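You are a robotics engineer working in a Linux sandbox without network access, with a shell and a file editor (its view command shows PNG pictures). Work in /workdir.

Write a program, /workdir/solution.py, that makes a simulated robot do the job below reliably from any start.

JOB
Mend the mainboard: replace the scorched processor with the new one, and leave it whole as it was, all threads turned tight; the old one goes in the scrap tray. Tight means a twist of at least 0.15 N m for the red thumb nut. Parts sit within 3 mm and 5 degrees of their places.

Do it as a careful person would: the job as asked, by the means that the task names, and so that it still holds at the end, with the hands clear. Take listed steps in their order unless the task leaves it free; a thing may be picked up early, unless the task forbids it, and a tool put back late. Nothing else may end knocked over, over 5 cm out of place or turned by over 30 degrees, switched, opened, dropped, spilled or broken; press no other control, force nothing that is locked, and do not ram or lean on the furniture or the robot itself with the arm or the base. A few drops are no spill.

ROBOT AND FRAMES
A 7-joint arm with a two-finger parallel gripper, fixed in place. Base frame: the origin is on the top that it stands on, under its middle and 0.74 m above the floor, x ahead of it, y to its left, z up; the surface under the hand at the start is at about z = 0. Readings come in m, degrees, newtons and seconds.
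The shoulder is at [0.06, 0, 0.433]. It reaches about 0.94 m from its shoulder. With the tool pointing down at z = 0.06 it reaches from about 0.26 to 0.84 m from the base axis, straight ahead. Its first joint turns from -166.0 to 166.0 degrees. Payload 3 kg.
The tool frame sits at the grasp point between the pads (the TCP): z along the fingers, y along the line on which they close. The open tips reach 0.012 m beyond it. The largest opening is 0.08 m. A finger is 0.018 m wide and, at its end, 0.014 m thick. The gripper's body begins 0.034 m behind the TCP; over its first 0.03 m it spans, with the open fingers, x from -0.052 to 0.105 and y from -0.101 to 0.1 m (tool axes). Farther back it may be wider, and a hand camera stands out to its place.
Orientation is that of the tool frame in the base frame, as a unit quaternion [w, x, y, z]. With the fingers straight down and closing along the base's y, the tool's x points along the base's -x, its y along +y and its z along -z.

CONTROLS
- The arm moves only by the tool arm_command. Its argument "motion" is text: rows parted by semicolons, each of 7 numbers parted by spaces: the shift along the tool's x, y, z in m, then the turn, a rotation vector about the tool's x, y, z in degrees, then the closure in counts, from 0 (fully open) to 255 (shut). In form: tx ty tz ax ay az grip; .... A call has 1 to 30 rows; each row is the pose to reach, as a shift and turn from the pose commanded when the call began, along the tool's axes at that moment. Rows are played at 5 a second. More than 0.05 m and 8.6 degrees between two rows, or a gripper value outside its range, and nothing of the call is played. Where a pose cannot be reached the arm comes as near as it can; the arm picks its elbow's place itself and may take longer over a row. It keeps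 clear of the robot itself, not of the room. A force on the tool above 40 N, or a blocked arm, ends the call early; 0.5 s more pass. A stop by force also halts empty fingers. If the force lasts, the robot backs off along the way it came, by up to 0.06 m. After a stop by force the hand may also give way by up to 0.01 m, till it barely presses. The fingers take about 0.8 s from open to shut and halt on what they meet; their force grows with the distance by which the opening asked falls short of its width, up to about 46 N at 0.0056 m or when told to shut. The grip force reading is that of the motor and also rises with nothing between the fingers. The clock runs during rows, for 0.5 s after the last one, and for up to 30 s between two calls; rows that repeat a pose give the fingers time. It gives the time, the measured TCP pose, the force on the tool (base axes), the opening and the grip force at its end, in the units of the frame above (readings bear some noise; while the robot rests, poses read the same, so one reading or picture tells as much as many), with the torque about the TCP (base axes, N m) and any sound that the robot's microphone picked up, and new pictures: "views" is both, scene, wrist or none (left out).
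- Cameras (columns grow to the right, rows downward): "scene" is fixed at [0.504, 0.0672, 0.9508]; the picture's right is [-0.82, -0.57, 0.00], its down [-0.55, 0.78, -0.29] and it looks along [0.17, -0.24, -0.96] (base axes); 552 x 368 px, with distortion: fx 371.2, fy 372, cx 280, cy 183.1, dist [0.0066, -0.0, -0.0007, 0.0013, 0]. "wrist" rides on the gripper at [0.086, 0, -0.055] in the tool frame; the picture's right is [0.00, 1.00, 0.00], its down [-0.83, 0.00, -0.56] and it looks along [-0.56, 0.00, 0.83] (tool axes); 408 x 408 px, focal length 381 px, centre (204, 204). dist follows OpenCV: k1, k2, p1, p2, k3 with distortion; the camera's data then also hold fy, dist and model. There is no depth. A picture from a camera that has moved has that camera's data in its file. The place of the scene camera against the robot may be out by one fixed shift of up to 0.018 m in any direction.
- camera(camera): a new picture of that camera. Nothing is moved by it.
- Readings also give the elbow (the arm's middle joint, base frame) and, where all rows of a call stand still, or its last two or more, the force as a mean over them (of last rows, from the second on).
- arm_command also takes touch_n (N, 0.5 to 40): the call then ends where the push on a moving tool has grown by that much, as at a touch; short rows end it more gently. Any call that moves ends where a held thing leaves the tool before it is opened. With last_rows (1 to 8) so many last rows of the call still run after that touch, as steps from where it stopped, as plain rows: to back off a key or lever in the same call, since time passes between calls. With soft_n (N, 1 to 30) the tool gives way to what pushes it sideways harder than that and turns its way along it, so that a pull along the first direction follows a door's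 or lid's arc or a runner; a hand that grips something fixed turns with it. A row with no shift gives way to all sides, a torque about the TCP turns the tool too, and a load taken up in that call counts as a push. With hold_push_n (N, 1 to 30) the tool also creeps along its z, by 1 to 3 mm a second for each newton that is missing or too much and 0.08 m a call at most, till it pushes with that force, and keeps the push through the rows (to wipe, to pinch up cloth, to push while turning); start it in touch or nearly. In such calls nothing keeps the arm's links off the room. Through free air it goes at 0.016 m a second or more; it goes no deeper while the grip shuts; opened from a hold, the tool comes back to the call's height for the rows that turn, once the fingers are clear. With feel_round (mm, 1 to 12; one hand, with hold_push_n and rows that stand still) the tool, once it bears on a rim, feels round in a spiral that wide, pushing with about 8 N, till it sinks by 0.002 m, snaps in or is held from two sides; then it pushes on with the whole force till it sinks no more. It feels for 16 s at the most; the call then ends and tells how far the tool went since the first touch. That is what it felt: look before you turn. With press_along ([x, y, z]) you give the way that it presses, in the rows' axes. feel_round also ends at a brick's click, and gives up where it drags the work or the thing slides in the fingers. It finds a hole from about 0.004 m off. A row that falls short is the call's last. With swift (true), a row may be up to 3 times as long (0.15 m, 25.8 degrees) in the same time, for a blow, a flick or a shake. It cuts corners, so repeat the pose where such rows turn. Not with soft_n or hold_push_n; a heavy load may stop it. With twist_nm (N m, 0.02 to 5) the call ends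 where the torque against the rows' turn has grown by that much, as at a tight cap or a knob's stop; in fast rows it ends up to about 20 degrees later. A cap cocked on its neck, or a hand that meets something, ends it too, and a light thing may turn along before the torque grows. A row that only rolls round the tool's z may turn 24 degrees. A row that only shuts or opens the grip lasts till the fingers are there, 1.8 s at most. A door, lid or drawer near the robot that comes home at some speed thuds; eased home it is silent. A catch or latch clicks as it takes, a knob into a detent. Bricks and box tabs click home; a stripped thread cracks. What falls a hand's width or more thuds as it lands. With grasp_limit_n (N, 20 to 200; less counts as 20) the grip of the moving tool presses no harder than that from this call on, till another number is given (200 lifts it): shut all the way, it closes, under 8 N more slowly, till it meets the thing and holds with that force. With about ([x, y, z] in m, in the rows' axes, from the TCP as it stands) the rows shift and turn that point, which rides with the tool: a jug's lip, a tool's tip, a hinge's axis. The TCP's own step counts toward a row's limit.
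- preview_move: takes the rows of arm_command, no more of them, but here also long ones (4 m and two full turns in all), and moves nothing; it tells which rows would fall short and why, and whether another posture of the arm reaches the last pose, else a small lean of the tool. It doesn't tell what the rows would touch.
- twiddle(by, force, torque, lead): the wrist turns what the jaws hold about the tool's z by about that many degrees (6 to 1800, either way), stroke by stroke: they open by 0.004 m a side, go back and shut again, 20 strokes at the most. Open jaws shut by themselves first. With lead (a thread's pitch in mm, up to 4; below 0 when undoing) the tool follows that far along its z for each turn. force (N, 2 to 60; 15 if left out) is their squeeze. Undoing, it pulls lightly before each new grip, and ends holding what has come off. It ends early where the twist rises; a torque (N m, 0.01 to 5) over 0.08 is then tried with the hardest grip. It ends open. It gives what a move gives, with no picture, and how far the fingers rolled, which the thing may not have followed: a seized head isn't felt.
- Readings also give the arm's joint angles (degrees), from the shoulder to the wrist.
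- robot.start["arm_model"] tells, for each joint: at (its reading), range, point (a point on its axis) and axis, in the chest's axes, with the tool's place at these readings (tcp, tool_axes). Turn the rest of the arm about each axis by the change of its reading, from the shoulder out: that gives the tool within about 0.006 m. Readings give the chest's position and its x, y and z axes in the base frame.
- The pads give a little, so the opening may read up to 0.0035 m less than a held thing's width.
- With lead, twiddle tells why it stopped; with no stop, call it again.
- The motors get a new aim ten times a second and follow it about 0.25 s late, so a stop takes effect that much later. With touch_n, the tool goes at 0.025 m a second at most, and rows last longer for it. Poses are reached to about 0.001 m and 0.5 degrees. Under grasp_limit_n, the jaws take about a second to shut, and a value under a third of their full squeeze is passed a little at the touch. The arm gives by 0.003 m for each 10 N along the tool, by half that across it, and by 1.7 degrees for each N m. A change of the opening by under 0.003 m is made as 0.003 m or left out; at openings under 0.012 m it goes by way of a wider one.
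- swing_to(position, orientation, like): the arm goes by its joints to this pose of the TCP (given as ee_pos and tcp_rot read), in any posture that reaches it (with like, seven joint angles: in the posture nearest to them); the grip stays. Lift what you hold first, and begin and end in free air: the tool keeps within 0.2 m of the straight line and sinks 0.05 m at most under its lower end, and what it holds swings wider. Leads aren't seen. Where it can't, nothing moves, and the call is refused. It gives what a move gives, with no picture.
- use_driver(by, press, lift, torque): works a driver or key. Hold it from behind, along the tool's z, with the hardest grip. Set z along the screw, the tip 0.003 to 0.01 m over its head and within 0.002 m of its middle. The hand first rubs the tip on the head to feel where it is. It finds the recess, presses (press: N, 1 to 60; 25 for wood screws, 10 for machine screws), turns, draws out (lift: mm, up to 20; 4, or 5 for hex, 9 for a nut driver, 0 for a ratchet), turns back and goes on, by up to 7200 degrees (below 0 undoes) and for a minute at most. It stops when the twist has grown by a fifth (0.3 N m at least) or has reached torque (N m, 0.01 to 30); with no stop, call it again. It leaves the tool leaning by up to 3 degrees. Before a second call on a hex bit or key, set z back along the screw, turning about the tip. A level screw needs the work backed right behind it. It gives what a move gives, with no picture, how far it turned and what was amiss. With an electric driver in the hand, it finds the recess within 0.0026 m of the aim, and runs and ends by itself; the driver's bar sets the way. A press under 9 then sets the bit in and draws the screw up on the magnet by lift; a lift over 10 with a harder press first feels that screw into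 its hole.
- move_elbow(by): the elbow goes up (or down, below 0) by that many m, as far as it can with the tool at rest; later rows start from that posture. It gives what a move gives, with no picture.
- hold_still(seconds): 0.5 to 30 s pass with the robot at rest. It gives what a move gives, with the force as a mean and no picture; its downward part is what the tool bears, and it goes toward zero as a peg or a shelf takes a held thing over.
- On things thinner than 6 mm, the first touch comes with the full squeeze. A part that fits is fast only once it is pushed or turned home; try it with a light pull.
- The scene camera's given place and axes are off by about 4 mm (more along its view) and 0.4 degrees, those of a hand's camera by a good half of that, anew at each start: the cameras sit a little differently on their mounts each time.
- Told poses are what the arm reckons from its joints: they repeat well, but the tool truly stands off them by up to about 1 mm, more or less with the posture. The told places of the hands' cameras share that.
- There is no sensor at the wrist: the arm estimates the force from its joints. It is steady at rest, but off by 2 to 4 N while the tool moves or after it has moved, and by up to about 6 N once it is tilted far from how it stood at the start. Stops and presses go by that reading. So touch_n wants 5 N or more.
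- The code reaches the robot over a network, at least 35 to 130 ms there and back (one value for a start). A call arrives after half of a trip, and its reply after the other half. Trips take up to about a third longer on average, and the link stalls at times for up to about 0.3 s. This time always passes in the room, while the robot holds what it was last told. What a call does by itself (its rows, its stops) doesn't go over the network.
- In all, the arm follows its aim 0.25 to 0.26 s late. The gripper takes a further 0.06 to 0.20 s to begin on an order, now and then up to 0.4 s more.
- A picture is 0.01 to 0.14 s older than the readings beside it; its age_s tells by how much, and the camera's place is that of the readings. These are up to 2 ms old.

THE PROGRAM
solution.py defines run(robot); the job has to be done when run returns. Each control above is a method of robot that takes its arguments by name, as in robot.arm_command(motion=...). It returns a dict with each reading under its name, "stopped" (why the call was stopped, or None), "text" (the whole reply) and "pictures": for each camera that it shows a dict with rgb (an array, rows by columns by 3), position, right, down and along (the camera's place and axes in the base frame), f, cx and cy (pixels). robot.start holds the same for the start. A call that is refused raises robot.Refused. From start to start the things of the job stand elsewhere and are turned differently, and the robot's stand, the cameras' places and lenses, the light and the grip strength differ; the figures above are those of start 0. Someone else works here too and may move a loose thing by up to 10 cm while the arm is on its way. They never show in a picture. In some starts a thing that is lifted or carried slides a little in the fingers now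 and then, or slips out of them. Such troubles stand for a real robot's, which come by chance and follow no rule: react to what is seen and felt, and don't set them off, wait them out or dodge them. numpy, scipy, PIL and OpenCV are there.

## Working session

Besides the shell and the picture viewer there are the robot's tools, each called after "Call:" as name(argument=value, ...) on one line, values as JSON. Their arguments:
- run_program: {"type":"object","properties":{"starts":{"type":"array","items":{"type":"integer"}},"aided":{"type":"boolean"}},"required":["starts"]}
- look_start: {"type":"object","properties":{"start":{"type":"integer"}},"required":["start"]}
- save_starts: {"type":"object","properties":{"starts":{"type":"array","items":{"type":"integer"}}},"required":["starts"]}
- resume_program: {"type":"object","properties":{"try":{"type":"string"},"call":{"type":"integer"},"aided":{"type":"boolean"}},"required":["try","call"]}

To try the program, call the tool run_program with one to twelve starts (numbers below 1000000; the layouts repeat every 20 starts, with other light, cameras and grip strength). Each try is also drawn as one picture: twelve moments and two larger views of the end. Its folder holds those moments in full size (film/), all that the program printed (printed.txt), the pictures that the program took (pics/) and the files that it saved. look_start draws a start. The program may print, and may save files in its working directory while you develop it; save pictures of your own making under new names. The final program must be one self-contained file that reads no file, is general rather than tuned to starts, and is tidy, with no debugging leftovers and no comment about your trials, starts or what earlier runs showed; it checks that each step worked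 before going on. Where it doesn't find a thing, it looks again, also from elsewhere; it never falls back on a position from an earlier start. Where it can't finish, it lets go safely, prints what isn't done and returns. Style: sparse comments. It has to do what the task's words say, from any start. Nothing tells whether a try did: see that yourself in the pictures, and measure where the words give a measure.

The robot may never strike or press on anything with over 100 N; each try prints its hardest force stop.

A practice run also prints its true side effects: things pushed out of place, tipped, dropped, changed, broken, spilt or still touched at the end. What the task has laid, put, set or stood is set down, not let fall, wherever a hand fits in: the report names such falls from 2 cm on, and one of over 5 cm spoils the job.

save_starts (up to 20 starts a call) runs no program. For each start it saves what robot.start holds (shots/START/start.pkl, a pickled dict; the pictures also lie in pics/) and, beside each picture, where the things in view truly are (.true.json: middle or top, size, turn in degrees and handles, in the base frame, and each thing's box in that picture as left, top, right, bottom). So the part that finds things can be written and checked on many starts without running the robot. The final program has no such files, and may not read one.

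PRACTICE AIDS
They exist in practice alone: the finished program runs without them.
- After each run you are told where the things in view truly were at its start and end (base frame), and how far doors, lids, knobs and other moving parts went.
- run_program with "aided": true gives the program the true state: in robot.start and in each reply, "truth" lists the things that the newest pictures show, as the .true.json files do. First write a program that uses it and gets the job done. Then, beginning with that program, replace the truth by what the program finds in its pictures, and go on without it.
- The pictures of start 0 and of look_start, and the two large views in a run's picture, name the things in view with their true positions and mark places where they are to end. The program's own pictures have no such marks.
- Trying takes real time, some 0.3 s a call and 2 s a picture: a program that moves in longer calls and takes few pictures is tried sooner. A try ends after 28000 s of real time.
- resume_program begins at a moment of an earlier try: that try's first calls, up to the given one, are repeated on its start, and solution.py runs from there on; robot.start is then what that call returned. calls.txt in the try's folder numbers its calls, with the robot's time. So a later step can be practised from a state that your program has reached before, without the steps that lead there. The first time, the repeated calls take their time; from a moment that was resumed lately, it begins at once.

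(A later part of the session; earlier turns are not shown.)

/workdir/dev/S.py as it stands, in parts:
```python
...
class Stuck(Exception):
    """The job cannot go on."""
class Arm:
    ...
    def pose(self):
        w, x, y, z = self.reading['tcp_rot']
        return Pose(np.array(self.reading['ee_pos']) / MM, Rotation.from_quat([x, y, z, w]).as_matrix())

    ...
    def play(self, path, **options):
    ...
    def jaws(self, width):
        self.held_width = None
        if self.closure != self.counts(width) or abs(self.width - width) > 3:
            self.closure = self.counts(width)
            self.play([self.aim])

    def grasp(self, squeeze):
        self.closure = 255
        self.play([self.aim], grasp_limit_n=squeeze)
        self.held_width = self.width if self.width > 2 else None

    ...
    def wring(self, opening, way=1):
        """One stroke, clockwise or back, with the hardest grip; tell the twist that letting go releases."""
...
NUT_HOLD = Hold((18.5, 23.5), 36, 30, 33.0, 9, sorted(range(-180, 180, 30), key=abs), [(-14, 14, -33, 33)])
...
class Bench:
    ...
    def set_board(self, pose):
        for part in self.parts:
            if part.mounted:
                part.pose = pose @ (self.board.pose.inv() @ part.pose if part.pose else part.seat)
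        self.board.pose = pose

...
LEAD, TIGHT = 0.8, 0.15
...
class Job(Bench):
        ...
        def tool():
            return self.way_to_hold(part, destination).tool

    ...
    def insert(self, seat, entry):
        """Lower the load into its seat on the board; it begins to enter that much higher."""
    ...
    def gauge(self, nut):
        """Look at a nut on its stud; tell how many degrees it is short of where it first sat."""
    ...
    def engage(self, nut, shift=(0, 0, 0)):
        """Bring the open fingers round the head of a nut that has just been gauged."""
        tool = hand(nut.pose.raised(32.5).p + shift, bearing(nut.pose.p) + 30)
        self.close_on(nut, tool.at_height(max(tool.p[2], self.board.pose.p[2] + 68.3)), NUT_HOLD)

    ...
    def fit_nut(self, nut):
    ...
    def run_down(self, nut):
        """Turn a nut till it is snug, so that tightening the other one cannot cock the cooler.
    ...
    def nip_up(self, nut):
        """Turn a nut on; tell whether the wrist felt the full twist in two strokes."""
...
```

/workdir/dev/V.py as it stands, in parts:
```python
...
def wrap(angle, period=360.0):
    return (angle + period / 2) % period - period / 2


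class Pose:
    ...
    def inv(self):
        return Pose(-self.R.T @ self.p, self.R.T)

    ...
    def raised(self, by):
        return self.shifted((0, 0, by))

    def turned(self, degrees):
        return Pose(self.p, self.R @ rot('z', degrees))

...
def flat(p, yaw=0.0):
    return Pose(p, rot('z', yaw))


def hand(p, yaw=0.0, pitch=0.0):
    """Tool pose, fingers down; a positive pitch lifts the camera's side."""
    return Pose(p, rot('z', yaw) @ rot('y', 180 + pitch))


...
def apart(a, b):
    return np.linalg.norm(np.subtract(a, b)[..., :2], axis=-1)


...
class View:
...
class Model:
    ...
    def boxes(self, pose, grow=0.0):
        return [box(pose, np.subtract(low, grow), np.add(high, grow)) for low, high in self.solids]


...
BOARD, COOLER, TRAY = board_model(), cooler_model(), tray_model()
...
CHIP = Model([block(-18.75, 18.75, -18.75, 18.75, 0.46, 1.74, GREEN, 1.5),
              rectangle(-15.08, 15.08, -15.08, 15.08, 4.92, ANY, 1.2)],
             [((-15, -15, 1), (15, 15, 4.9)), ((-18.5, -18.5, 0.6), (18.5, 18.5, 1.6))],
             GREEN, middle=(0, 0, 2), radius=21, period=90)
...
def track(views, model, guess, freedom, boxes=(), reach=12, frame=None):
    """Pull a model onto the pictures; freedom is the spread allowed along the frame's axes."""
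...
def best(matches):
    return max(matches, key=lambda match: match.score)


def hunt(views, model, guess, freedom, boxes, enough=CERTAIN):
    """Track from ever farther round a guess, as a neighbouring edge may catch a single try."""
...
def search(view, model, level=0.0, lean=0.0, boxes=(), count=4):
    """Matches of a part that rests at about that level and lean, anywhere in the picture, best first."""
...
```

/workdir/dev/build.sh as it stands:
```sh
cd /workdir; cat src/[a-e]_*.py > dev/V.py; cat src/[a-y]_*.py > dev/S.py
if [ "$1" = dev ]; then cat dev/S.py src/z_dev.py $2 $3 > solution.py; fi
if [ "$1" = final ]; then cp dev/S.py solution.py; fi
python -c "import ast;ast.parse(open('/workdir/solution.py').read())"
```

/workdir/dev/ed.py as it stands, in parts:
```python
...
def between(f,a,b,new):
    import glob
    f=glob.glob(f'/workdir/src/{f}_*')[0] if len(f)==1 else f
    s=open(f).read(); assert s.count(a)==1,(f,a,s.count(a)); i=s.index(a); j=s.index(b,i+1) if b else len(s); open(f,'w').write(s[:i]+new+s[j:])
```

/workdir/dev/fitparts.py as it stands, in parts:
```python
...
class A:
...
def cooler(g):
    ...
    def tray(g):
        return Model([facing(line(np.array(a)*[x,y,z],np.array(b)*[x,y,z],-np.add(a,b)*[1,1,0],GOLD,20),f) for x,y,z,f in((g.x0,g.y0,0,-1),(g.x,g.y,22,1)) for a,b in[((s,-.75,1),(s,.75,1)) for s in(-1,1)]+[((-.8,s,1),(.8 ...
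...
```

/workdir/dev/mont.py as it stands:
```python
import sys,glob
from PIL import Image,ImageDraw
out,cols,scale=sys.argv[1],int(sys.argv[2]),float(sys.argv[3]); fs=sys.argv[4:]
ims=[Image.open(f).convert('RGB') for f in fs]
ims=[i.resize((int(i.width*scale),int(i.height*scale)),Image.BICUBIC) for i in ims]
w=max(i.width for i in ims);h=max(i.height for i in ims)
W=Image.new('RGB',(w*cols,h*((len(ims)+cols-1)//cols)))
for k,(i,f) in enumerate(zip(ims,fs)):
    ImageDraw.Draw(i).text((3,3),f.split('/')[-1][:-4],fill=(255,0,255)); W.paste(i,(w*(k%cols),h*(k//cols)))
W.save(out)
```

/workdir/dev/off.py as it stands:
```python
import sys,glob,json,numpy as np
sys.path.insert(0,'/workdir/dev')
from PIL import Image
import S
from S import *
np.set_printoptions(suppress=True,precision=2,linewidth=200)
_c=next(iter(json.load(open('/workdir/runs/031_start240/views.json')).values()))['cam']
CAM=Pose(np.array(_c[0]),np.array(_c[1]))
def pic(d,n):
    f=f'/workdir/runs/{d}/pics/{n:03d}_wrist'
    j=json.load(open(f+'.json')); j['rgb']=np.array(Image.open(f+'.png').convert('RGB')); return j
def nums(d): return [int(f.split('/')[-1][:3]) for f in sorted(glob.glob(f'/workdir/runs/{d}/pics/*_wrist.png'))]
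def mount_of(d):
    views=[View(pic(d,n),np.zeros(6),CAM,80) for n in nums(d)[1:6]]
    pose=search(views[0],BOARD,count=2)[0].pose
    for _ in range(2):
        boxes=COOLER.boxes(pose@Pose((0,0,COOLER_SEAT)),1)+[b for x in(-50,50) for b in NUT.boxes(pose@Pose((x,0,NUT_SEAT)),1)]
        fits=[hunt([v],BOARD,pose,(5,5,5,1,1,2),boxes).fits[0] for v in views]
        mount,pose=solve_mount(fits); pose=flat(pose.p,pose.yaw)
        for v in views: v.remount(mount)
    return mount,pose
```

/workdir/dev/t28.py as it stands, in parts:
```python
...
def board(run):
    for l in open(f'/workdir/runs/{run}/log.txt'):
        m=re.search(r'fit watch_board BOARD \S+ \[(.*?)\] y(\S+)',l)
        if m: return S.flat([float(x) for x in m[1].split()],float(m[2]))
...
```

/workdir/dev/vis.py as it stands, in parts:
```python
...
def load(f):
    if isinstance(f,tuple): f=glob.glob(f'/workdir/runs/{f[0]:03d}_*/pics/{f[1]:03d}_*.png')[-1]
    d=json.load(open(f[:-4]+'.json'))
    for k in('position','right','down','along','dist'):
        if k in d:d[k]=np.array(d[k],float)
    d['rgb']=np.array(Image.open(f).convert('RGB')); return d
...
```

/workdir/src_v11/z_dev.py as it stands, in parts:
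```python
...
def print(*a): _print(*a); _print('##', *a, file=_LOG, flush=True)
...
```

```bash
cd /workdir/dev; python - <<'E'
from off import *
m,b=mount_of('047_start358'); print(list(map(float,m)),b.p,b.yaw)
open('x_358.py','w').write(f'''
def _restore(self):
    self.arm.mount=np.array({list(map(float,m))})
    for p in [self.cooler,self.new]+self.nuts: p.mounted=True
    self.set_board(flat({tuple(map(float,b.p))},{float(b.yaw)})); self.home=self.board.pose
    A,B=self.nuts; self.tight_heights={{A:31.78,B:31.62}}; self.to_turn={{A:42,B:60}}
def _setup(spy):
    spy.start=dict(spy.start,pictures=spy.r.camera(camera='wrist')['pictures']); spy.n+=1
def _tools(self):
    a=self.arm; tot={{n:0 for n in self.nuts}}; last={{}}
    def truth():
        T=a.robot.r.camera(camera='wrist')['truth']; a.robot.n+=1
        x=[x for x in T if x['name']=='red thumb nut' and apart(np.array(x['centre'])*1e3,a.aim.p)<10][0]
        return x['yaw'],' '.join(f"{{x['name'][0]}}{{x['foot_top_z'][0]*1e3:.0f}}/{{x['foot_top_z'][1]*1e3:.0f}}t{{x['tilt']}}" for x in T if x['name'] in('processor','finned cooler'))
    def to(nut,goal,n=9):
        g=self.gauge(nut); self.engage(nut); y,s=truth(); out=[nut.name[0],f'g{{g:.0f}}',s,f'yaw{{y}}',tot[nut]]
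        for _ in range(n):
            d=np.clip(goal-tot[nut],-60,60)
            if abs(d)<4: break
            a.grasp(200); gf=a.reading['gripper_force']; a.play([a.aim.turned(d*k/60) for k in (12,24,36,46,52,56,60)]); w=a.reading['torque'][2]
            a.jaws(29); w-=a.reading['torque'][2]; a.play([a.aim.turned(-d*k/3) for k in (1,2,3)])
            y2,s=truth(); e=wrap(y-y2); tot[nut]+=round(e); y=y2; out.append(f'{{tot[nut]}}:{{w:.2f}}')
            if abs(e)<8 and abs(d)>30: out.append(f'gf{{gf}}'); break
        print(*out)
    return to,tot
''')
E
cat > x_358a.py <<'E'
def _exp(self):
    _restore(self); A,B=self.nuts; to,tot=_tools(self)
    to(B,0); to(A,700); to(B,700); to(A,700); to(B,700)
    to(B,0); to(A,0)
    to(B,60); to(A,700); to(B,700); to(A,700); to(B,700)
Job.steps = lambda self: [('exp', lambda: _exp(self))]
E
cd ..; sh dev/build.sh dev dev/x_358.py dev/x_358a.py; python - <<'E'
import json,glob
for f in glob.glob('/workdir/shots/18/pics/*.true.json')[:2]:
    j=json.load(open(f)); 
    for t in (j if isinstance(j,list) else j.get('things',[])):
        if 'nut' in t['name']: print(t)
E
```

```text
[-1.8155680142600092, 2.2534560419072514, -0.4201633358315221, 0.14512205599581815, 0.16398076452398722, 0.0004535967415651903] [ 629.95 -303.08   -0.09] 0.0872494845992857
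{'name': 'red thumb nut', 'centre': [0.68, -0.303, 0.051], 'size': [0.022, 0.022, 0.038], 'yaw': -180.0, 'tilt': 0, 'foot_top_z': [0.032, 0.07], 'box': [202, 305, 220, 335]}
{'name': 'red thumb nut', 'centre': [0.58, -0.303, 0.051], 'size': [0.022, 0.022, 0.038], 'yaw': -180.0, 'tilt': 0, 'foot_top_z': [0.032, 0.07], 'box': [202, 239, 223, 275]}
{'name': 'red thumb nut', 'centre': [0.68, -0.303, 0.051], 'size': [0.022, 0.022, 0.038], 'yaw': -180.0, 'tilt': 0, 'foot_top_z': [0.032, 0.07], 'box': [228, 211, 239, 224]}
{'name': 'red thumb nut', 'centre': [0.58, -0.303, 0.051], 'size': [0.022, 0.022, 0.038], 'yaw': -180.0, 'tilt': 0, 'foot_top_z': [0.032, 0.07], 'box': [255, 174, 265, 189]}
```

Call:
resume_program(try="047_start358", call=249, aided=true)

```text
start 358: the program ran to its end; ended at 1420 s after 300 calls; force stops 0; side effects: none; picture: runs/048_start358/film.png
truly, at the start (base frame, m): processor middle [0.725, -0.135, 0.018], turned 180.0 degrees; finned cooler middle [0.63, -0.303, 0.04], turned -180.0 degrees; red thumb nut middle [0.68, -0.303, 0.051], turned -180.0 degrees; red thumb nut middle [0.58, -0.303, 0.051], turned -180.0 degrees; scrap tray top [0.605, -0.143, 0.004], turned 27.0 degrees; leaflet middle [0.065, -0.589, 0.133], turned 180.0 degrees; dimmer cover middle [0.297, -0.395, 0.041], turned 180.0 degrees; cross screwdriver middle [0.065, -0.45, 0.015], turned -180.0 degrees; screw rack middle [0.065, -0.397, 0.006], turned 180.0 degrees; orange relay middle [0.235, -0.277, 0.014], turned 180.0 degrees; triac module middle [0.235, -0.225, 0.017], turned 180.0 degrees; ring choke middle [0.3, -0.225, 0.007], turned -180.0 degrees; dimmer chassis middle [0.065, -0.256, 0.029], turned 180.0 degrees
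truly, at the end (base frame, m): finned cooler middle [0.628, -0.3, 0.04], turned 180.0 degrees; red thumb nut middle [0.678, -0.301, 0.051], turned -126.0 degrees; scorched processor middle [0.606, -0.144, 0.007], turned -153.0 degrees; scrap tray top [0.606, -0.144, 0.004], turned 27.0 degrees; mainboard middle [0.628, -0.293, 0.02], turned 180.0 degrees; orange fuse carton middle [0.835, -0.3, 0.009], turned -90.0 degrees; scrap tray middle [0.606, -0.144, 0.011], turned 27.0 degrees; chip stand middle [0.725, -0.135, 0.008], turned 180.0 degrees; white triac carton middle [0.835, -0.17, 0.009], turned -90.0 degrees; leaflet middle [0.66, -0.589, 0.133], turned 180.0 degrees; blue mailer right inner wall middle [0.929, -0.209, 0.002], turned to 0.0 degrees (shut 90.0, open 0.0); blue mailer right wall top middle [0.962, -0.209, 0.002], turned to 0.0 degrees (shut 90.0, open 0.0); cartridge fuse middle [0.37, -0.213, 0.011], turned -180.0 degrees; fuse rest middle [0.37, -0.19, 0.005], turned 180.0 degrees; blue mailer right back ear middle [1.005, -0.295, 0.002], turned to 0.0 degrees (shut 90.0, open 0.0); cartridge fuse middle [0.37, -0.169, 0.011], turned -180.0 degrees
truly, parts that move: blue mailer right inner wall turns from 90 (shut) to 0 (open) degrees: 0 at the start, 0 to 0 on the way, 0 at the end; blue mailer right wall top turns from 90 (shut) to 0 (open) degrees: 0 at the start, 0 to 0 on the way, 0 at the end; blue mailer right back ear turns from 90 (shut) to 0 (open) degrees: 0 at the start, 0 to 0 on the way, 0 at the end; blue mailer right outer wall turns from 90 (shut) to 0 (open) degrees: -0 at the start, -0 to -0 on the way, -0 at the end; blue mailer right lid wing turns from 90 (shut) to 0 (open) degrees: 0 at the start, 0 to 0 on the way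, 0 at the end; blue mailer right front ear turns from 90 (shut) to 0 (open) degrees: -0 at the start, -0 to -0 on the way, -0 at the end
```

```bash
cd /workdir; grep -v '^$' runs/048_start358/printed.txt | cut -c1-260 | head -40; grep "T red\|T proc\|T finned" runs/048_start358/log.txt | head -12
```

```text
s g195 p22/27t0 f27/54t0 yaw53.0 0
f g2 p22/27t0 f27/54t0 yaw62.0 0 60:-0.02 121:-0.01 181:-0.02 241:-0.02 301:-0.07 361:0.05 415:0.22 435:0.16 440:0.16 gf36.0
s g125 p21/27t0 f26/54t1 yaw53.0 0 59:0.21 116:0.23 166:0.33 196:0.24 207:0.23 216:0.22 221:0.38 gf35.5
f g-420 p21/26t0 f26/54t0 yaw-18.0 440 440:0.08 gf35.7
s g-75 p21/26t0 f26/54t0 yaw-168.0 221 224:0.17 gf35.9
s g-63 p21/26t0 f26/54t0 yaw-171.0 224 181:-0.06 123:-0.16 66:-0.13 6:-0.06 0:-0.15
f g-375 p21/27t0 f26/54t1 yaw-17.0 440 390:-0.05 330:-0.01 270:0.03 210:-0.01 150:0.03 89:0.02 29:0.02 0:0.02
s g164 p22/27t0 f27/54t0 yaw49.0 0 59:-0.02
f g43 p22/27t0 f27/54t0 yaw63.0 0 60:-0.01 120:0.03 175:0.26 182:0.25 gf35.5
s g57 p22/27t0 f26/54t0 yaw-11.0 59 111:0.21 157:0.15 165:0.21 173:0.25 174:0.24 gf36.4
f g-111 p22/27t0 f26/54t0 yaw-119.0 182 182:0.20 gf35.7
s g-41 p22/27t0 f26/54t0 yaw-126.0 174 174:0.27 gf36.1
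Done: exp
      T processor [ 629. -303.   24.] -180.0 0 [0.022, 0.027]
      T finned cooler [ 629. -303.   40.] 179.0 0 [0.027, 0.054]
      T red thumb nut [ 679. -302.   51.] 53.0 0 [0.032, 0.07]
      T red thumb nut [ 579. -303.   51.] 62.0 0 [0.032, 0.07]
      T processor [ 629. -302.   24.] -180.0 0 [0.021, 0.027]
      T finned cooler [ 628. -303.   40.] -180.0 1 [0.026, 0.054]
      T red thumb nut [ 678. -302.   51.] 53.0 0 [0.032, 0.07]
      T red thumb nut [ 578. -302.   50.] -18.0 0 [0.031, 0.069]
      T processor [ 629. -302.   24.] 180.0 0 [0.021, 0.026]
      T finned cooler [ 628. -303.   40.] 180.0 0 [0.026, 0.054]
      T red thumb nut [ 678. -302.   51.] -168.0 0 [0.032, 0.07]
      T red thumb nut [ 678. -302.   51.] -171.0 0 [0.032, 0.07]
```

```bash
cd /workdir; cat dev/ed.py; for d in runs/031_* runs/032_*; do echo -n "$(basename $d): "; grep ">> twist\|>> gauge" $d/log.txt | awk '/twist/{printf "%s ", $3; t=1} /gauge/{if(t) printf "| "}' ; echo; done | cut -c1-200
```

```text
def sub(f,a,b):
    import glob
    f=glob.glob(f'/workdir/src/{f}_*')[0] if len(f)==1 else f
    s=open(f).read(); assert s.count(a)==1,(f,a,s.count(a)); open(f,'w').write(s.replace(a,b))
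def between(f,a,b,new):
    import glob
    f=glob.glob(f'/workdir/src/{f}_*')[0] if len(f)==1 else f
    s=open(f).read(); assert s.count(a)==1,(f,a,s.count(a)); i=s.index(a); j=s.index(b,i+1) if b else len(s); open(f,'w').write(s[:i]+new+s[j:])
031_start240: 0.00 0.16 0.07 0.19 | 0.31 0.26 | 0.12 0.20 0.24 | 0.18 0.03 0.05 0.12 -0.06 0.20 | | 
031_start241: 0.04 0.13 0.30 0.10 0.11 0.27 | 0.16 -0.07 0.26 | 0.13 0.24 0.22 | 0.31 0.27 | | 
031_start242: 0.01 0.40 0.38 | 0.28 0.21 | 0.04 0.18 0.23 | 0.23 0.37 | | 
031_start243: -0.02 0.22 0.19 | 0.22 0.26 | 0.15 0.01 0.13 0.12 0.24 | 0.20 0.17 | | 
031_start244: -0.01 0.21 0.35 | 0.25 0.24 | 0.26 0.26 | 0.01 0.21 0.30 | | 
031_start245: 0.03 0.30 0.32 | 0.28 0.18 | 0.27 0.26 | 0.44 0.34 | | 
031_start246: 0.04 0.23 0.16 | 0.16 0.12 0.29 | 0.06 0.17 0.31 | 0.30 0.22 | | 
031_start247: 0.11 0.15 0.12 0.19 | 0.16 0.10 -0.14 0.24 | 0.22 0.13 0.19 | 0.34 0.16 | | 
031_start248: 0.05 0.15 0.29 | 0.12 0.19 0.23 | 0.20 0.23 | 0.14 0.20 0.06 0.35 | | 
031_start249: 0.09 0.01 0.24 0.29 | 0.27 0.17 | 0.21 0.16 | 0.22 0.24 | | 
031_start250: 0.14 0.30 0.25 | 0.20 0.13 0.35 | 0.15 0.17 | 0.11 0.25 0.30 | | 
031_start251: -0.01 0.40 -0.08 0.06 0.11 0.06 | 0.16 0.27 | 0.21 0.09 0.25 | -0.18 0.05 0.16 0.11 -0.02 0.24 | 0.07 0.13 0.17 0.14 0.14 0.03 | 0.16 0.04 0.31 | | 
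032_start312: 
032_start313: 
032_start314: 
032_start315: 
032_start316: 
032_start317: 
032_start318: 
032_start319: 
032_start320: 
032_start321: 
032_start322: 
032_start323: grep: runs/032_start312/log.txt: No such file or directory
grep: runs/032_start313/log.txt: No such file or directory
grep: runs/032_start314/log.txt: No such file or directory
grep: runs/032_start315/log.txt: No such file or directory
grep: runs/032_start316/log.txt: No such file or directory
grep: runs/032_start317/log.txt: No such file or directory
grep: runs/032_start318/log.txt: No such file or directory
grep: runs/032_start319/log.txt: No such file or directory
grep: runs/032_start320/log.txt: No such file or directory
grep: runs/032_start321/log.txt: No such file or directory
grep: runs/032_start322/log.txt: No such file or directory
grep: runs/032_start323/log.txt: No such file or directory
```

```bash
cd /workdir; cat runs/047_start355/printed.txt; ls runs/047_start355/film; wc -l runs/047_start355/calls.txt
```

```text
Done: find the mainboard
Done: take off the first nut
Done: take off the second nut
Done: lift off the cooler
Done: put the scorched processor in the scrap tray
Mishap: the part slipped out of the fingers
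Mishap: the part slipped out of the fingers
Done: seat the new processor
Done: put the cooler back
Done: screw on the first nut
Done: screw on the second nut
Done: tighten both nuts
Done: look the work over
00_0s.png
01_25s.png
02_44s.png
03_200s.png
04_267s.png
05_438s.png
06_557s.png
07_654s.png
08_814s.png
09_1009s.png
10_1276s.png
11_1543s.png
500 runs/047_start355/calls.txt
```

View /workdir/runs/047_start355/film.png

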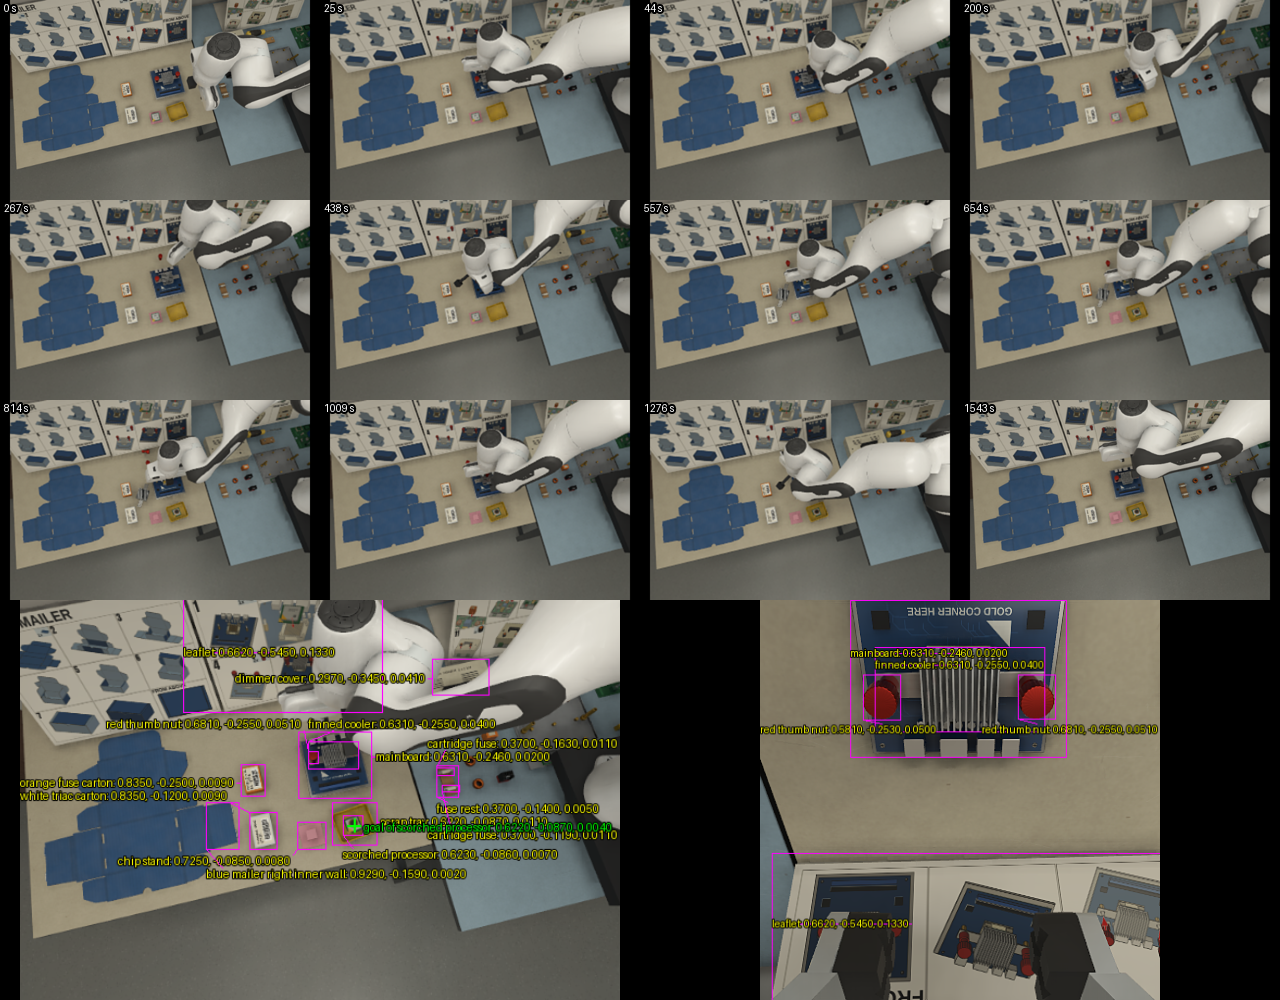

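```bash
cd /workdir/dev; cat ../src/f_ground.py; python - <<'E'
from off import *
d='047_start355'
cams=[l.split()[:2] for l in open(f'/workdir/runs/{d}/calls.txt') if 'camera' in l]
allp=[f.split('/')[-1] for f in sorted(glob.glob(f'/workdir/runs/{d}/pics/*.png'))][2:]
call={int(f[:3]):c for f,c in zip(allp,cams)}
for n in nums(d)[6:]:
    v=View(pic(d,n),np.zeros(6),CAM,36)
    print(n,call[n],np.round(v.tool.p),round(v.tool.yaw),round(180-v.tool.tilt),np.round((v.tool@CAM).p))
E
```

```text
# ---------------------------------------------------------------- room on the bench

REACH, FARTHEST = (330, 790), 835
WRIST, WRIST_MIDDLE, WRIST_PLAY = (0, 0, -260), 45, 140
HAND_BODY = [(-110, 57, -106, 106)]


def wrist_turn(p, yaw):
    """How far the wrist is from the middle of its range with the hand at this place and yaw."""
    return wrap(yaw - bearing(p) - WRIST_MIDDLE)


def handy_yaw(p, yaw):
    """This yaw, or the opposite one where the wrist has no room for it."""
    return yaw if abs(wrist_turn(p, yaw)) < WRIST_PLAY - 15 else yaw + 180


def reachable(tool):
    return tool.shifted(-excess(tool(WRIST), 0, FARTHEST - 15))


def underside(opening):
    """Points under the fingers and the body of the hand, in the tool's frame."""
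    fingers = [(x, side * (opening / 2 + y), z) for x in (-9, -3, 3, 9) for side in (-1, 1)
               for y, z in ((0, 12), (7, 12), (14, 12), (20, 0), (26, -15))]
    return np.vstack([fingers, lattice((-52, -101, -34), (105, 101, -34), 14)])


def covered(pose, rectangles, points):
    x, y, _ = np.moveaxis(pose.inv()(points), -1, 0)
    return np.any([(x > x0) & (x < x1) & (y > y0) & (y < y1) for x0, x1, y0, y1 in rectangles], 0)


def opened(mask, radius):
    return cv2.morphologyEx(np.uint8(mask), cv2.MORPH_OPEN, disc(radius))


class Ground:
    """A map of the bare bench round the board, and of where the hand should not hang low."""

    CELL = 3.0

    def __init__(self, view, board):
        self.centre, self.points, self.claims = board.p, grid(board.p, 360, self.CELL), {}
        off_board = np.abs(board.inv()(self.points) - BOARD.middle)[..., :2].max(-1) - 75
        plain, self.free = self.surfaces(view, off_board)
        bench = opened(self.free | (off_board < 10), 12)
        cv2.fillConvexPoly(bench, cv2.convexHull(cv2.findNonZero(bench)), 1)
        seen = view.sees(self.points)
        clutter = cv2.dilate(opened(seen & ~plain & (bench == 0), 6), disc(4))
        risk = np.select([clutter > 0, seen], [1, 0.1], 0.25)
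        self.hazard = self.inset(1 - cv2.erode(bench, disc(4))) * np.float32(risk)

    def inset(self, mask):
        return cv2.distanceTransform(np.uint8(mask), cv2.DIST_L2, 5) * self.CELL

    def surfaces(self, view, off_board):
        """Wide plain areas, and those of them that are the bench top."""
        image = np.log(cv2.GaussianBlur(view.rgb, (0, 0), 1.2) + 10)
        colour = view.sample(view.project(self.points), image)
        rough = cv2.morphologyEx(colour.mean(2), cv2.MORPH_GRADIENT, disc(1))
        plain = view.sees(self.points) & (off_board > 0) & (rough < 0.14)
        border = plain & (off_board < 50)
        if not border.any():
            return plain, border
        colour -= np.median(colour[border], 0)
        alike = plain & (np.ptp(colour, axis=2) < 0.12) & (np.abs(colour.mean(2) + 0.1) < 0.35)
        count, regions = cv2.connectedComponents(opened(alike, 7), connectivity=4)
        touching = np.bincount(regions[border], minlength=count) > 40
        return opened(plain, 7) > 0, touching[regions] & (regions > 0)

    def danger(self, points):
        cells = np.clip((points - self.points[0, 0]) // self.CELL, 0, len(self.points) - 1).astype(int)
        return self.hazard[cells[:, 1], cells[:, 0]].max()

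    def claim(self, part, pose):
        self.claims[part] = covered(pose, np.add(part.hold.footprint, (-5, 5, -15, 15)), self.points)

    def give_up(self, part):
        self.free &= ~self.claims.pop(part, np.False_)

    def spot(self, part, near, tall, skew):
        """The best place for a part and the fingers round it, with the hand off the tall points.

        The hand brings the part at the place's yaw plus the skew, and fetches it without.
        """
        taken = np.any([claim for other, claim in self.claims.items() if other is not part], 0)
        room, reach = self.inset(self.free & ~taken), apart(self.points, 0)
        local = grid(0, 156, self.CELL)
        record, found = -np.inf, None
        for turn in range(-180, 180, 15):
            pose = flat((0, 0, 0), near.yaw + turn)
            gap = cv2.erode(room, np.uint8(covered(pose, part.hold.footprint, local)))
            body = covered(pose, HAND_BODY, local) | covered(pose.turned(skew), HAND_BODY, local)
            hazard = cv2.dilate(np.maximum(self.hazard, 2 * self.hazard - 25), np.uint8(body))
            fine = (gap > 0) & (reach > REACH[0]) & (reach < REACH[1])
            for yaw in (pose.yaw, pose.yaw + skew):
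                fine &= np.abs(wrist_turn(np.moveaxis(self.points, -1, 0), yaw)) < WRIST_PLAY
            for point in tall:
                fine &= ~covered(pose, np.add(HAND_BODY, (-12, 12, -12, 12)), point - self.points)
            merit = np.minimum(gap, 20) - hazard - 0.04 * apart(self.points, near.p) - 0.02 * abs(turn)
            merit[~fine] = -np.inf
            if merit.max() > record:
                record, found = merit.max(), pose.shifted(self.points.reshape(-1, 3)[merit.argmax()])
        return found


20 ['16', '30.8'] [ 442. -177.  370.] -22 0 [ 363. -145.  424.]
26 ['21', '40.7'] [ 581. -254.  122.] 6 0 [ 496. -263.  176.]
37 ['29', '129.4'] [ 581. -255.  122.] 6 0 [ 496. -264.  176.]
47 ['37', '209.0'] [ 581. -254.  122.] 7 0 [ 496. -264.  176.]
56 ['44', '241.4'] [ 581. -253.   90.] -154 0 [ 658. -216.  144.]
65 ['52', '255.0'] [ 635. -376.   76.] -90 0 [ 635. -291.  130.]
75 ['61', '272.2'] [ 442. -178.  370.] -22 0 [ 363. -146.  424.]
77 ['63', '277.3'] [ 680. -255.  122.] 10 0 [ 596. -269.  176.]
87 ['71', '365.3'] [ 679. -255.  122.] 10 0 [ 596. -269.  176.]
96 ['79', '446.1'] [ 681. -254.  122.] 10 0 [ 597. -269.  176.]
104 ['86', '478.4'] [ 681. -253.   90.] -160 0 [ 761. -225.  144.]
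107 ['89', '488.4'] [ 704. -356.   76.] -90 0 [ 704. -270.  130.]
115 ['96', '502.3'] [ 441. -178.  369.] -22 0 [ 362. -146.  423.]
120 ['101', '510.5'] [ 630. -254.  102.] 0 0 [ 545. -254.  156.]
126 ['107', '522.1'] [ 630. -255.   77.] 0 0 [ 544. -255.  131.]
128 ['109', '525.7'] [ 762. -206.   63.] 60 0 [ 719. -280.  117.]
136 ['116', '539.3'] [ 442. -179.  370.] -22 0 [ 364. -147.  424.]
139 ['119', '547.7'] [624. -88. 111.] -84 1 [614.  -3. 165.]
143 ['123', '553.9'] [ 631. -254.   86.] -90 0 [ 631. -169.  140.]
150 ['129', '564.4'] [ 631. -254.   46.] -90 0 [ 631. -169.  100.]
153 ['132', '571.2'] [622. -88.  60.] -84 0 [613.  -3. 114.]
155 ['134', '573.1'] [623. -88.  52.] -84 0 [614.  -3. 107.]
164 ['142', '587.2'] [623. -89. 110.] -84 0 [614.  -4. 164.]
166 ['144', '591.1'] [623. -88.  69.] -84 0 [614.  -3. 123.]
169 ['147', '598.0'] [ 442. -178.  370.] -22 0 [ 363. -146.  424.]
171 ['149', '601.9'] [681. -40. 316.] -82 0 [669.  45. 371.]
174 ['152', '611.9'] [726. -86.  80.] -90 0 [726.  -1. 134.]
183 ['160', '628.6'] [ 631. -254.   62.] -90 0 [ 632. -169.  116.]
189 ['166', '638.8'] [ 631. -254.   61.] -90 0 [ 631. -168.  115.]
195 ['172', '648.6'] [ 632. -254.   61.] -90 0 [ 632. -169.  116.]
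202 ['178', '658.5'] [ 632. -253.   62.] -90 0 [ 632. -168.  116.]
208 ['184', '668.4'] [ 632. -254.   62.] -90 0 [ 632. -169.  116.]
214 ['190', '678.6'] [ 632. -254.   61.] -90 1 [ 632. -169.  116.]
221 ['196', '690.1'] [ 574. -376.   53.] -90 1 [ 574. -292.  108.]
229 ['204', '710.7'] [ 444. -290.  300.] -33 0 [ 372. -243.  354.]
232 ['207', '718.1'] [ 571. -318.  167.] -93 0 [ 575. -233.  221.]
236 ['210', '727.2'] [ 574. -377.   65.] -1 0 [ 489. -376.  119.]
252 ['226', '763.2'] [ 432. -251.  299.] -30 0 [ 358. -208.  353.]
256 ['229', '774.8'] [ 557. -278.  163.] -90 0 [ 558. -193.  217.]
261 ['234', '787.8'] [ 565. -340.   72.] 42 0 [ 502. -397.  126.]
271 ['244', '808.9'] [ 631. -254.   65.] 90 0 [ 631. -339.  120.]
280 ['252', '824.9'] [ 631. -254.   97.] -90 0 [ 631. -169.  151.]
284 ['256', '832.4'] [ 763. -206.   75.] 60 0 [ 720. -280.  129.]
291 ['263', '846.0'] [ 630. -254.   82.] 0 0 [ 545. -254.  136.]
299 ['270', '859.5'] [ 631. -254.  102.] -90 0 [ 631. -169.  156.]
302 ['273', '863.6'] [ 634. -377.   88.] -90 0 [ 634. -292.  142.]
304 ['275', '867.4'] [ 564. -335.  190.] -31 0 [ 491. -291.  244.]
307 ['278', '873.6'] [ 695. -373.  164.] -91 0 [ 696. -288.  218.]
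310 ['281', '879.1'] [ 701. -426.   96.] -110 0 [ 730. -346.  150.]
322 ['293', '904.2'] [ 631. -255.  110.] 90 0 [ 631. -341.  164.]
325 ['295', '908.5'] [ 631. -254.  103.] 0 0 [ 546. -255.  157.]
333 ['303', '921.1'] [ 555. -207.  190.] -20 0 [ 475. -177.  244.]
335 ['305', '929.7'] [ 670. -225.  169.] -80 0 [ 656. -142.  223.]
338 ['308', '947.4'] [ 632. -236.  149.] 91 0 [ 632. -322.  203.]
346 ['315', '961.3'] [ 631. -254.  110.] 90 0 [ 631. -340.  164.]
348 ['317', '963.3'] [ 631. -271.   97.] 90 0 [ 631. -357.  150.]
358 ['327', '980.4'] [ 631. -248.  113.] 90 54 [ 631. -255.  214.]
366 ['335', '997.9'] [ 631. -254.  142.] -90 0 [ 632. -168.  196.]
374 ['342', '1013.0'] [ 581. -255.   99.] 8 0 [ 497. -267.  153.]
380 ['348', '1022.6'] [ 581. -254.  122.] 7 0 [ 496. -264.  176.]
389 ['356', '1101.1'] [ 581. -255.  121.] 6 0 [ 496. -264.  175.]
398 ['364', '1178.3'] [ 580. -255.  121.] 7 0 [ 495. -264.  176.]
400 ['366', '1183.0'] [ 703. -356.   88.] -90 0 [ 703. -271.  142.]
407 ['373', '1198.3'] [ 680. -254.   98.] 8 0 [ 595. -266.  152.]
413 ['379', '1207.8'] [ 680. -254.  122.] 10 0 [ 596. -268.  176.]
422 ['387', '1283.7'] [ 680. -253.  122.] 10 0 [ 596. -267.  175.]
431 ['395', '1360.1'] [ 680. -254.  122.] 10 0 [ 596. -268.  175.]
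439 ['403', '1393.9'] [ 681. -255.  122.] 10 0 [ 597. -269.  176.]
441 ['405', '1396.4'] [ 581. -254.  122.] 7 0 [ 496. -264.  176.]
459 ['423', '1423.3'] [ 680. -255.  122.] 9 0 [ 596. -269.  176.]
474 ['437', '1444.0'] [ 580. -254.  122.] 6 0 [ 496. -263.  176.]
504 ['467', '1487.8'] [ 681. -255.  122.] 10 0 [ 597. -270.  176.]
527 ['489', '1521.5'] [ 580. -254.  122.] 6 0 [ 495. -263.  176.]
529 ['491', '1524.0'] [ 681. -257.  122.] 9 0 [ 597. -270.  176.]
532 ['494', '1531.4'] [623. -88. 110.] -84 0 [615.  -4. 164.]
534 ['496', '1535.0'] [624. -87.  69.] -84 0 [615.  -3. 123.]
537 ['499', '1540.7'] [ 631. -255.  102.] -91 0 [ 633. -169.  156.]
```

```bash
cd /workdir; P=runs/047_start355/pics; python dev/mont.py dev/m355.png 4 0.9 $(for n in 174 183 189 214 221 229 236 252 256 261 271 280 302 304 307 310; do echo $P/${n}_wrist.png; done); sed -n 152,245p runs/047_start355/calls.txt | awk '{printf "%s:%s%s ", $1,$2,($4=="camera"?"C":"")}'
```

```text
152:611.9C 153:612.8 154:615.4 155:618.8 156:620.0 157:622.0 158:626.4 159:628.6 160:628.6C 161:629.9 162:633.9 163:635.3 164:636.9 165:638.7 166:638.8C 167:640.1 168:643.8 169:645.2 170:646.8 171:648.6 172:648.6C 173:649.9 174:653.8 175:655.1 176:656.7 177:658.5 178:658.5C 179:659.8 180:663.5 181:664.9 182:666.5 183:668.3 184:668.4C 185:669.6 186:673.6 187:674.9 188:676.5 189:678.3 190:678.6C 191:679.8 192:683.4 193:684.8 194:686.4 195:690.1 196:690.1C 197:691.0 198:693.2 199:694.4 200:695.4 201:696.4 202:697.5 203:710.6 204:710.7C 205:716.0 206:718.0 207:718.1C 208:722.8 209:727.1 210:727.2C 211:729.8 212:732.4 213:733.7 214:735.9 215:737.6 216:738.8 217:739.6 218:741.2 219:743.0 220:746.5 221:747.6 222:748.7 223:749.7 224:750.8 225:763.1 226:763.2C 227:772.7 228:774.7 229:774.8C 230:782.1 231:784.0 232:785.4 233:787.7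 234:787.8C 235:791.7 236:794.3 237:797.4 238:799.0 239:799.8 240:801.4 241:803.4 242:806.4 243:808.8 244:808.9C 245:810.2 
```

View /workdir/dev/m355.png

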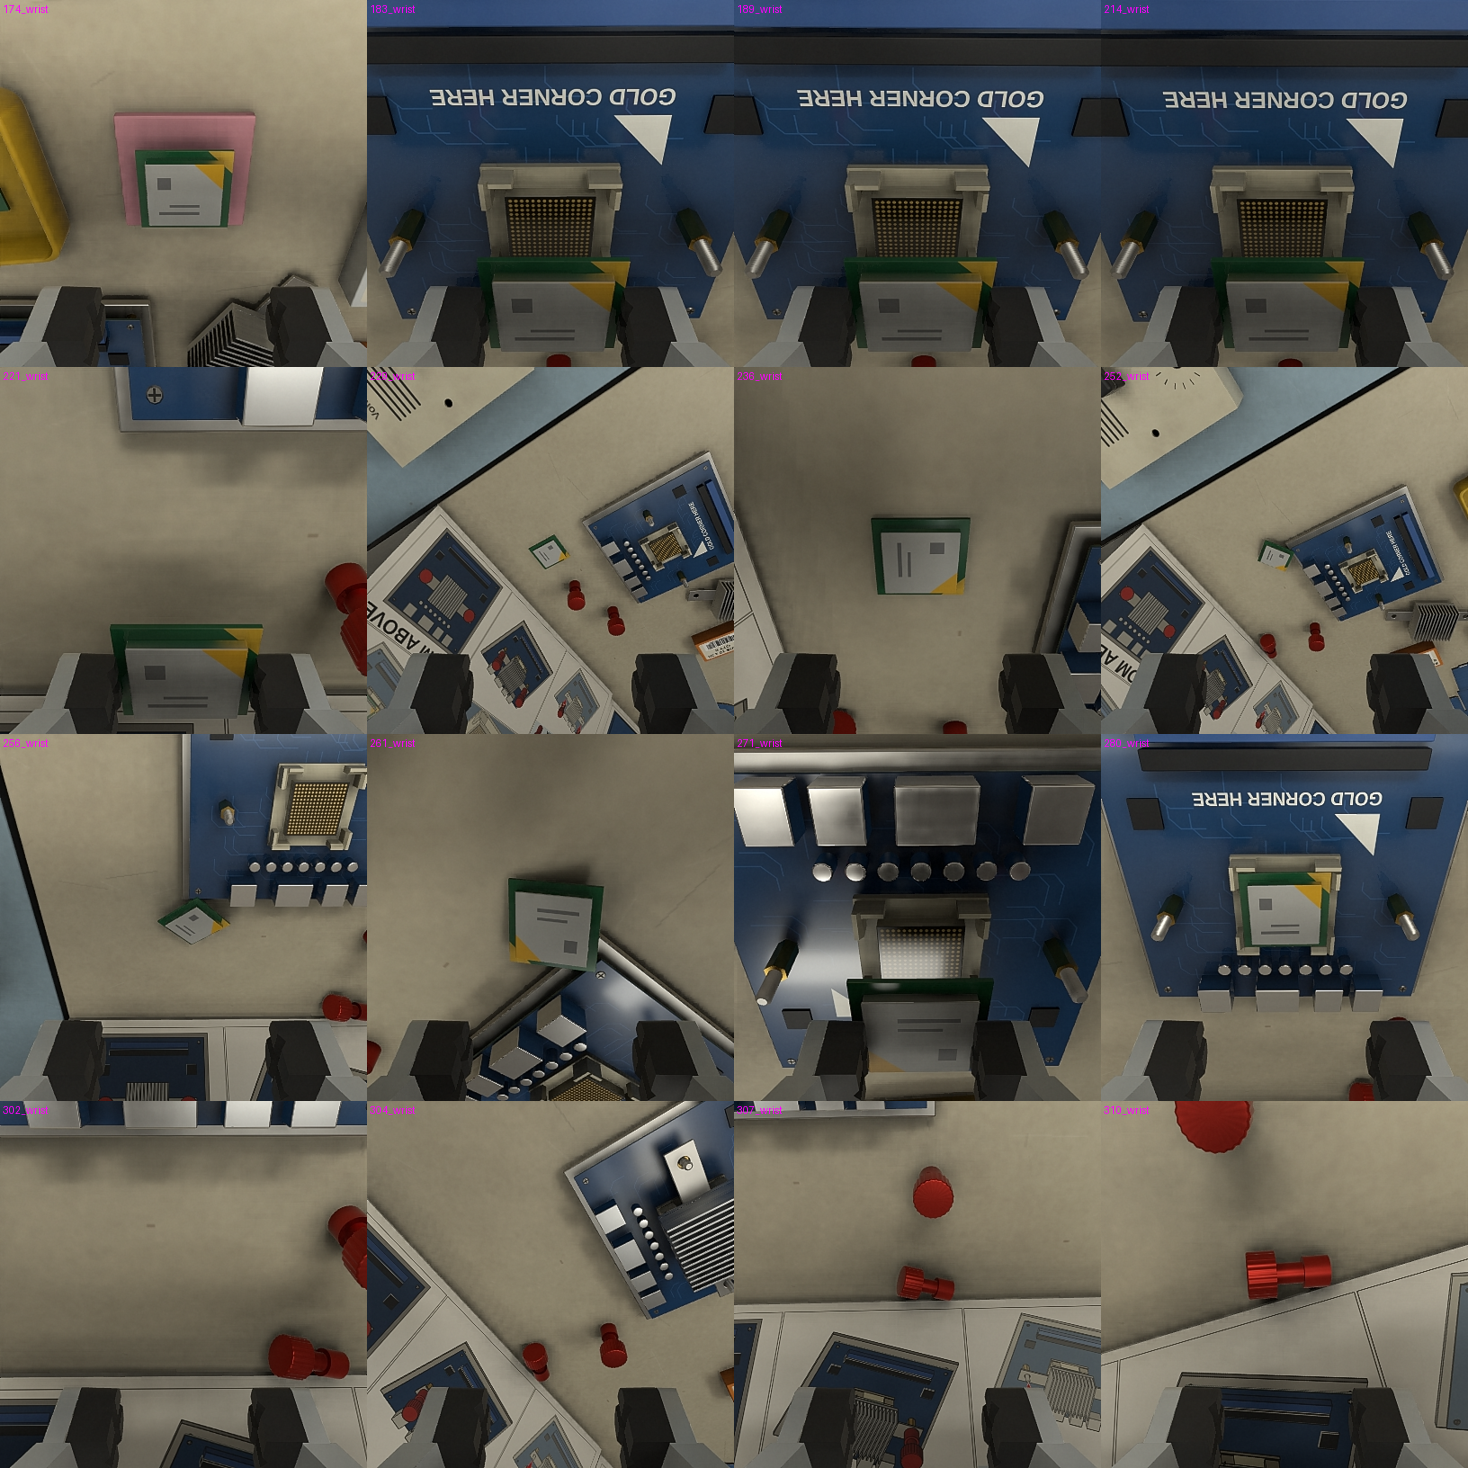

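```bash
cd /workdir/dev; python - <<'E'
from ed import *
between('i','    def nip_up(self, nut):','    def ease_off_both','''    def nip_up(self, nut):
        """Turn a nut on till it has given way in two strokes or borne the full twist in two; tell if it bore it."""
        self.to_turn[nut] = self.gauge(nut)
        if self.to_turn[nut] > 360:
            self.run_down(nut)
            return False
        self.engage(nut)
        firm = []
        while max(firm.count(True), firm.count(False)) < 2:
            firm.append(self.arm.wring(NUT_HOLD.opening - 7) >= TIGHT)
        return firm[-1]

    def nip_up_both(self):
        """Take the nuts in turn, the higher one first, till each has been found tight twice."""
        for nut in self.nuts:
            if not nut.mounted:
                self.fit_nut(nut)
        found = dict.fromkeys(self.nuts, 0)
        for nut in sorted(self.nuts, key=self.gauge, reverse=True) * 20:
            if found[nut] < 2:
                found[nut] += self.nip_up(nut)
        if min(found.values()) < 2:
            raise Stuck('the full twist was not felt at both nuts')

''')
from off import *
m,b=mount_of('047_start355'); print(list(map(float,m)),b.p,b.yaw)
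open('x_355.py','w').write(f'''
def _restore(self):
    self.arm.mount=np.array({list(map(float,m))})
    self.set_board(flat({tuple(map(float,b.p))},{float(b.yaw)})); self.home=self.board.pose
    self.nuts[0].pose,self.nuts[1].pose=flat((635,-376,0),0),flat((704,-356,0),0)
    self.cooler.pose=flat((762,-206,0),60); self.tray.pose=flat((623,-88,0),6)
def _setup(spy):
    spy.start=dict(spy.start,pictures=spy.r.camera(camera='wrist')['pictures']); spy.n+=1
''')
for d,ns in (('047_start355',(174,183,189,195,214,221,271)),):
  for n in ns:
    v=View(pic(d,n),m,CAM,37 if n>174 else 46)
    if n==174:
        k=search(v,CHIP,15)[0]; print(n,k.score,k.pose.p,k.pose.yaw); continue
    k=best(track([v],CHIP,(v.tool@hand((0,0,9.6),-90).inv()).raised(-s),(1.5,1.5,2,.1,.1,1),reach=6,frame=v.tool) for s in (-4,-2,0,2,4))
    bb=hunt([v],BOARD,b,(3,3,0,0,0,2),CHIP.boxes(k.pose,3))
    print(n,round(k.score,2),(v.tool.inv()@k.pose).p,k.pose.p,round(k.pose.yaw,1),'board',round(bb.score,2),bb.pose.p,round(bb.pose.yaw,1))
E
cd ..; for s in 352 353 356 358 361 362; do python - $s <<'E'
import sys; sys.path.insert(0,'/workdir/dev')
from off import *
d='047_start'+sys.argv[1]
L=[l.split() for l in open(f'/workdir/runs/{d}/calls.txt')]
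cams=[int(l[0]) for l in L if 'camera' in l]
allp=[f.split('/')[-1] for f in sorted(glob.glob(f'/workdir/runs/{d}/pics/*.png'))][2:]
call={int(f[:3]):c for f,c in zip(allp,cams)}
m,b=mount_of(d)
for n in nums(d)[6:]:
    v=View(pic(d,n),m,CAM,37)
    if 57<v.tool.p[2]<68 and apart(v.tool.p,b.p)<8:
        k=best(track([v],CHIP,(v.tool@hand((0,0,9.6),-90).inv()).raised(-s),(1.5,1.5,2,.1,.1,1),reach=6,frame=v.tool) for s in (-4,-2,0,2,4))
        bb=hunt([v],BOARD,b,(3,3,0,0,0,2),CHIP.boxes(k.pose,3))
        c=call[n]; T={int(l[0]):float(l[1]) for l in L}
        print(d,n,round(k.score,2),(v.tool.inv()@k.pose).p,k.pose.p,round(k.pose.yaw,1),'board',round(bb.score,2),bb.pose.p,round(bb.pose.yaw,1),np.diff([T[i] for i in range(c,c+7)]))
E
done
```

```text
[-0.7623471217948732, 1.4355603092245004, 5.036890895286512, 0.2676984788084427, 0.044640601505532666, 0.053555488786425215] [ 630.47 -253.93    0.18] -0.19191650752945466
174 0.9746192893401016 [725.4  -85.85  15.06] -0.26082667321454434
183 0.91 [-0.13 -0.02  9.87] [ 631.21 -254.11   51.71] -0.3 board 0.96 [ 630.57 -253.94    0.18] -0.1
189 0.89 [-0.17 -0.02  9.91] [ 631.28 -253.8    51.21] 0.1 board 0.95 [ 630.51 -253.89    0.18] -0.1
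195 0.93 [-0.15 -0.02  9.86] [ 632.46 -253.64   51.57] -0.0 board 0.89 [ 630.63 -254.      0.18] -0.1
214 0.92 [-0.17 -0.02  9.89] [ 631.96 -253.58   51.23] -0.0 board 0.95 [ 630.56 -253.84    0.18] -0.1
221 0.92 [-0.25 -0.01  9.96] [ 573.86 -376.32   43.01] -0.4 board 0.69 [ 630.54 -253.53    0.18] 0.0
271 0.77 [-0.11  0.05 14.13] [ 631.12 -254.09   51.14] 179.8 board 0.9 [ 630.45 -253.69    0.18] -0.1
047_start352 182 0.94 [-0.36 -0.09 10.24] [ 580.97 -305.26   51.56] 179.7 board 0.89 [ 580.61 -304.84   -0.07] -0.5 [1.2 4.  1.4 1.  1.3 5.1]
047_start353 170 0.79 [-0.78  0.03  9.81] [ 628.46 -252.38   50.7 ] 180.0 board 0.89 [ 628.99 -252.84   -0.14] -0.2 [1.3 4.4 1.  1.4 5.1 1.8]
047_start356 175 0.92 [0.36 0.15 9.52] [ 581.24 -351.06   51.21] 179.8 board 0.82 [ 580.07 -350.43   -0.01] 0.1 [1.3 3.8 1.3 1.5 1.8 0.1]
047_start356 181 0.9 [0.4  0.16 9.49] [ 580.53 -350.07   51.09] -179.8 board 0.81 [ 580.25 -350.23   -0.01] 0.1 [1.2 4.4 0.9 1.4 5.  1.8]
047_start358 180 0.88 [-1.37 -0.02  9.42] [ 629.49 -301.     50.52] -179.5 board 0.84 [ 629.7  -302.17   -0.09] 0.4 [1.3 4.5 1.  1.4 5.2 1.8]
047_start361 171 0.93 [-0.01 -0.21  9.97] [ 580.19 -254.48   51.4 ] -0.5 board 0.85 [ 579.97 -254.27   -0.07] -0.6 [1.3 3.4 1.4 1.6 1.7 0.1]
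047_start361 178 0.93 [-0.05 -0.22  9.9 ] [ 580.79 -254.42   51.07] -0.6 board 0.89 [ 579.86 -254.44   -0.07] -0.5 [1.2 3.6 1.2 1.6 1.7 0.1]
047_start361 184 0.93 [-0.08 -0.21  9.93] [ 580.8  -254.85   50.53] -0.6 board 0.88 [ 579.9  -254.33   -0.07] -0.5 [1.2 3.9 1.2 1.6 1.8 0. ]
047_start361 190 0.81 [-0.1  -0.2   9.99] [ 581.49 -254.18   50.54] -0.5 board 0.84 [ 579.98 -254.3    -0.07] -0.5 [1.2 3.9 1.4 0.9 1.3 1.8]
047_start362 180 0.94 [-0.02 -0.25  9.34] [ 629.66 -249.95   51.67] -179.9 board 0.89 [ 629.58 -250.22   -0.09] -0.0 [1.2 4.3 0.9 1.4 5.1 1.8]
```

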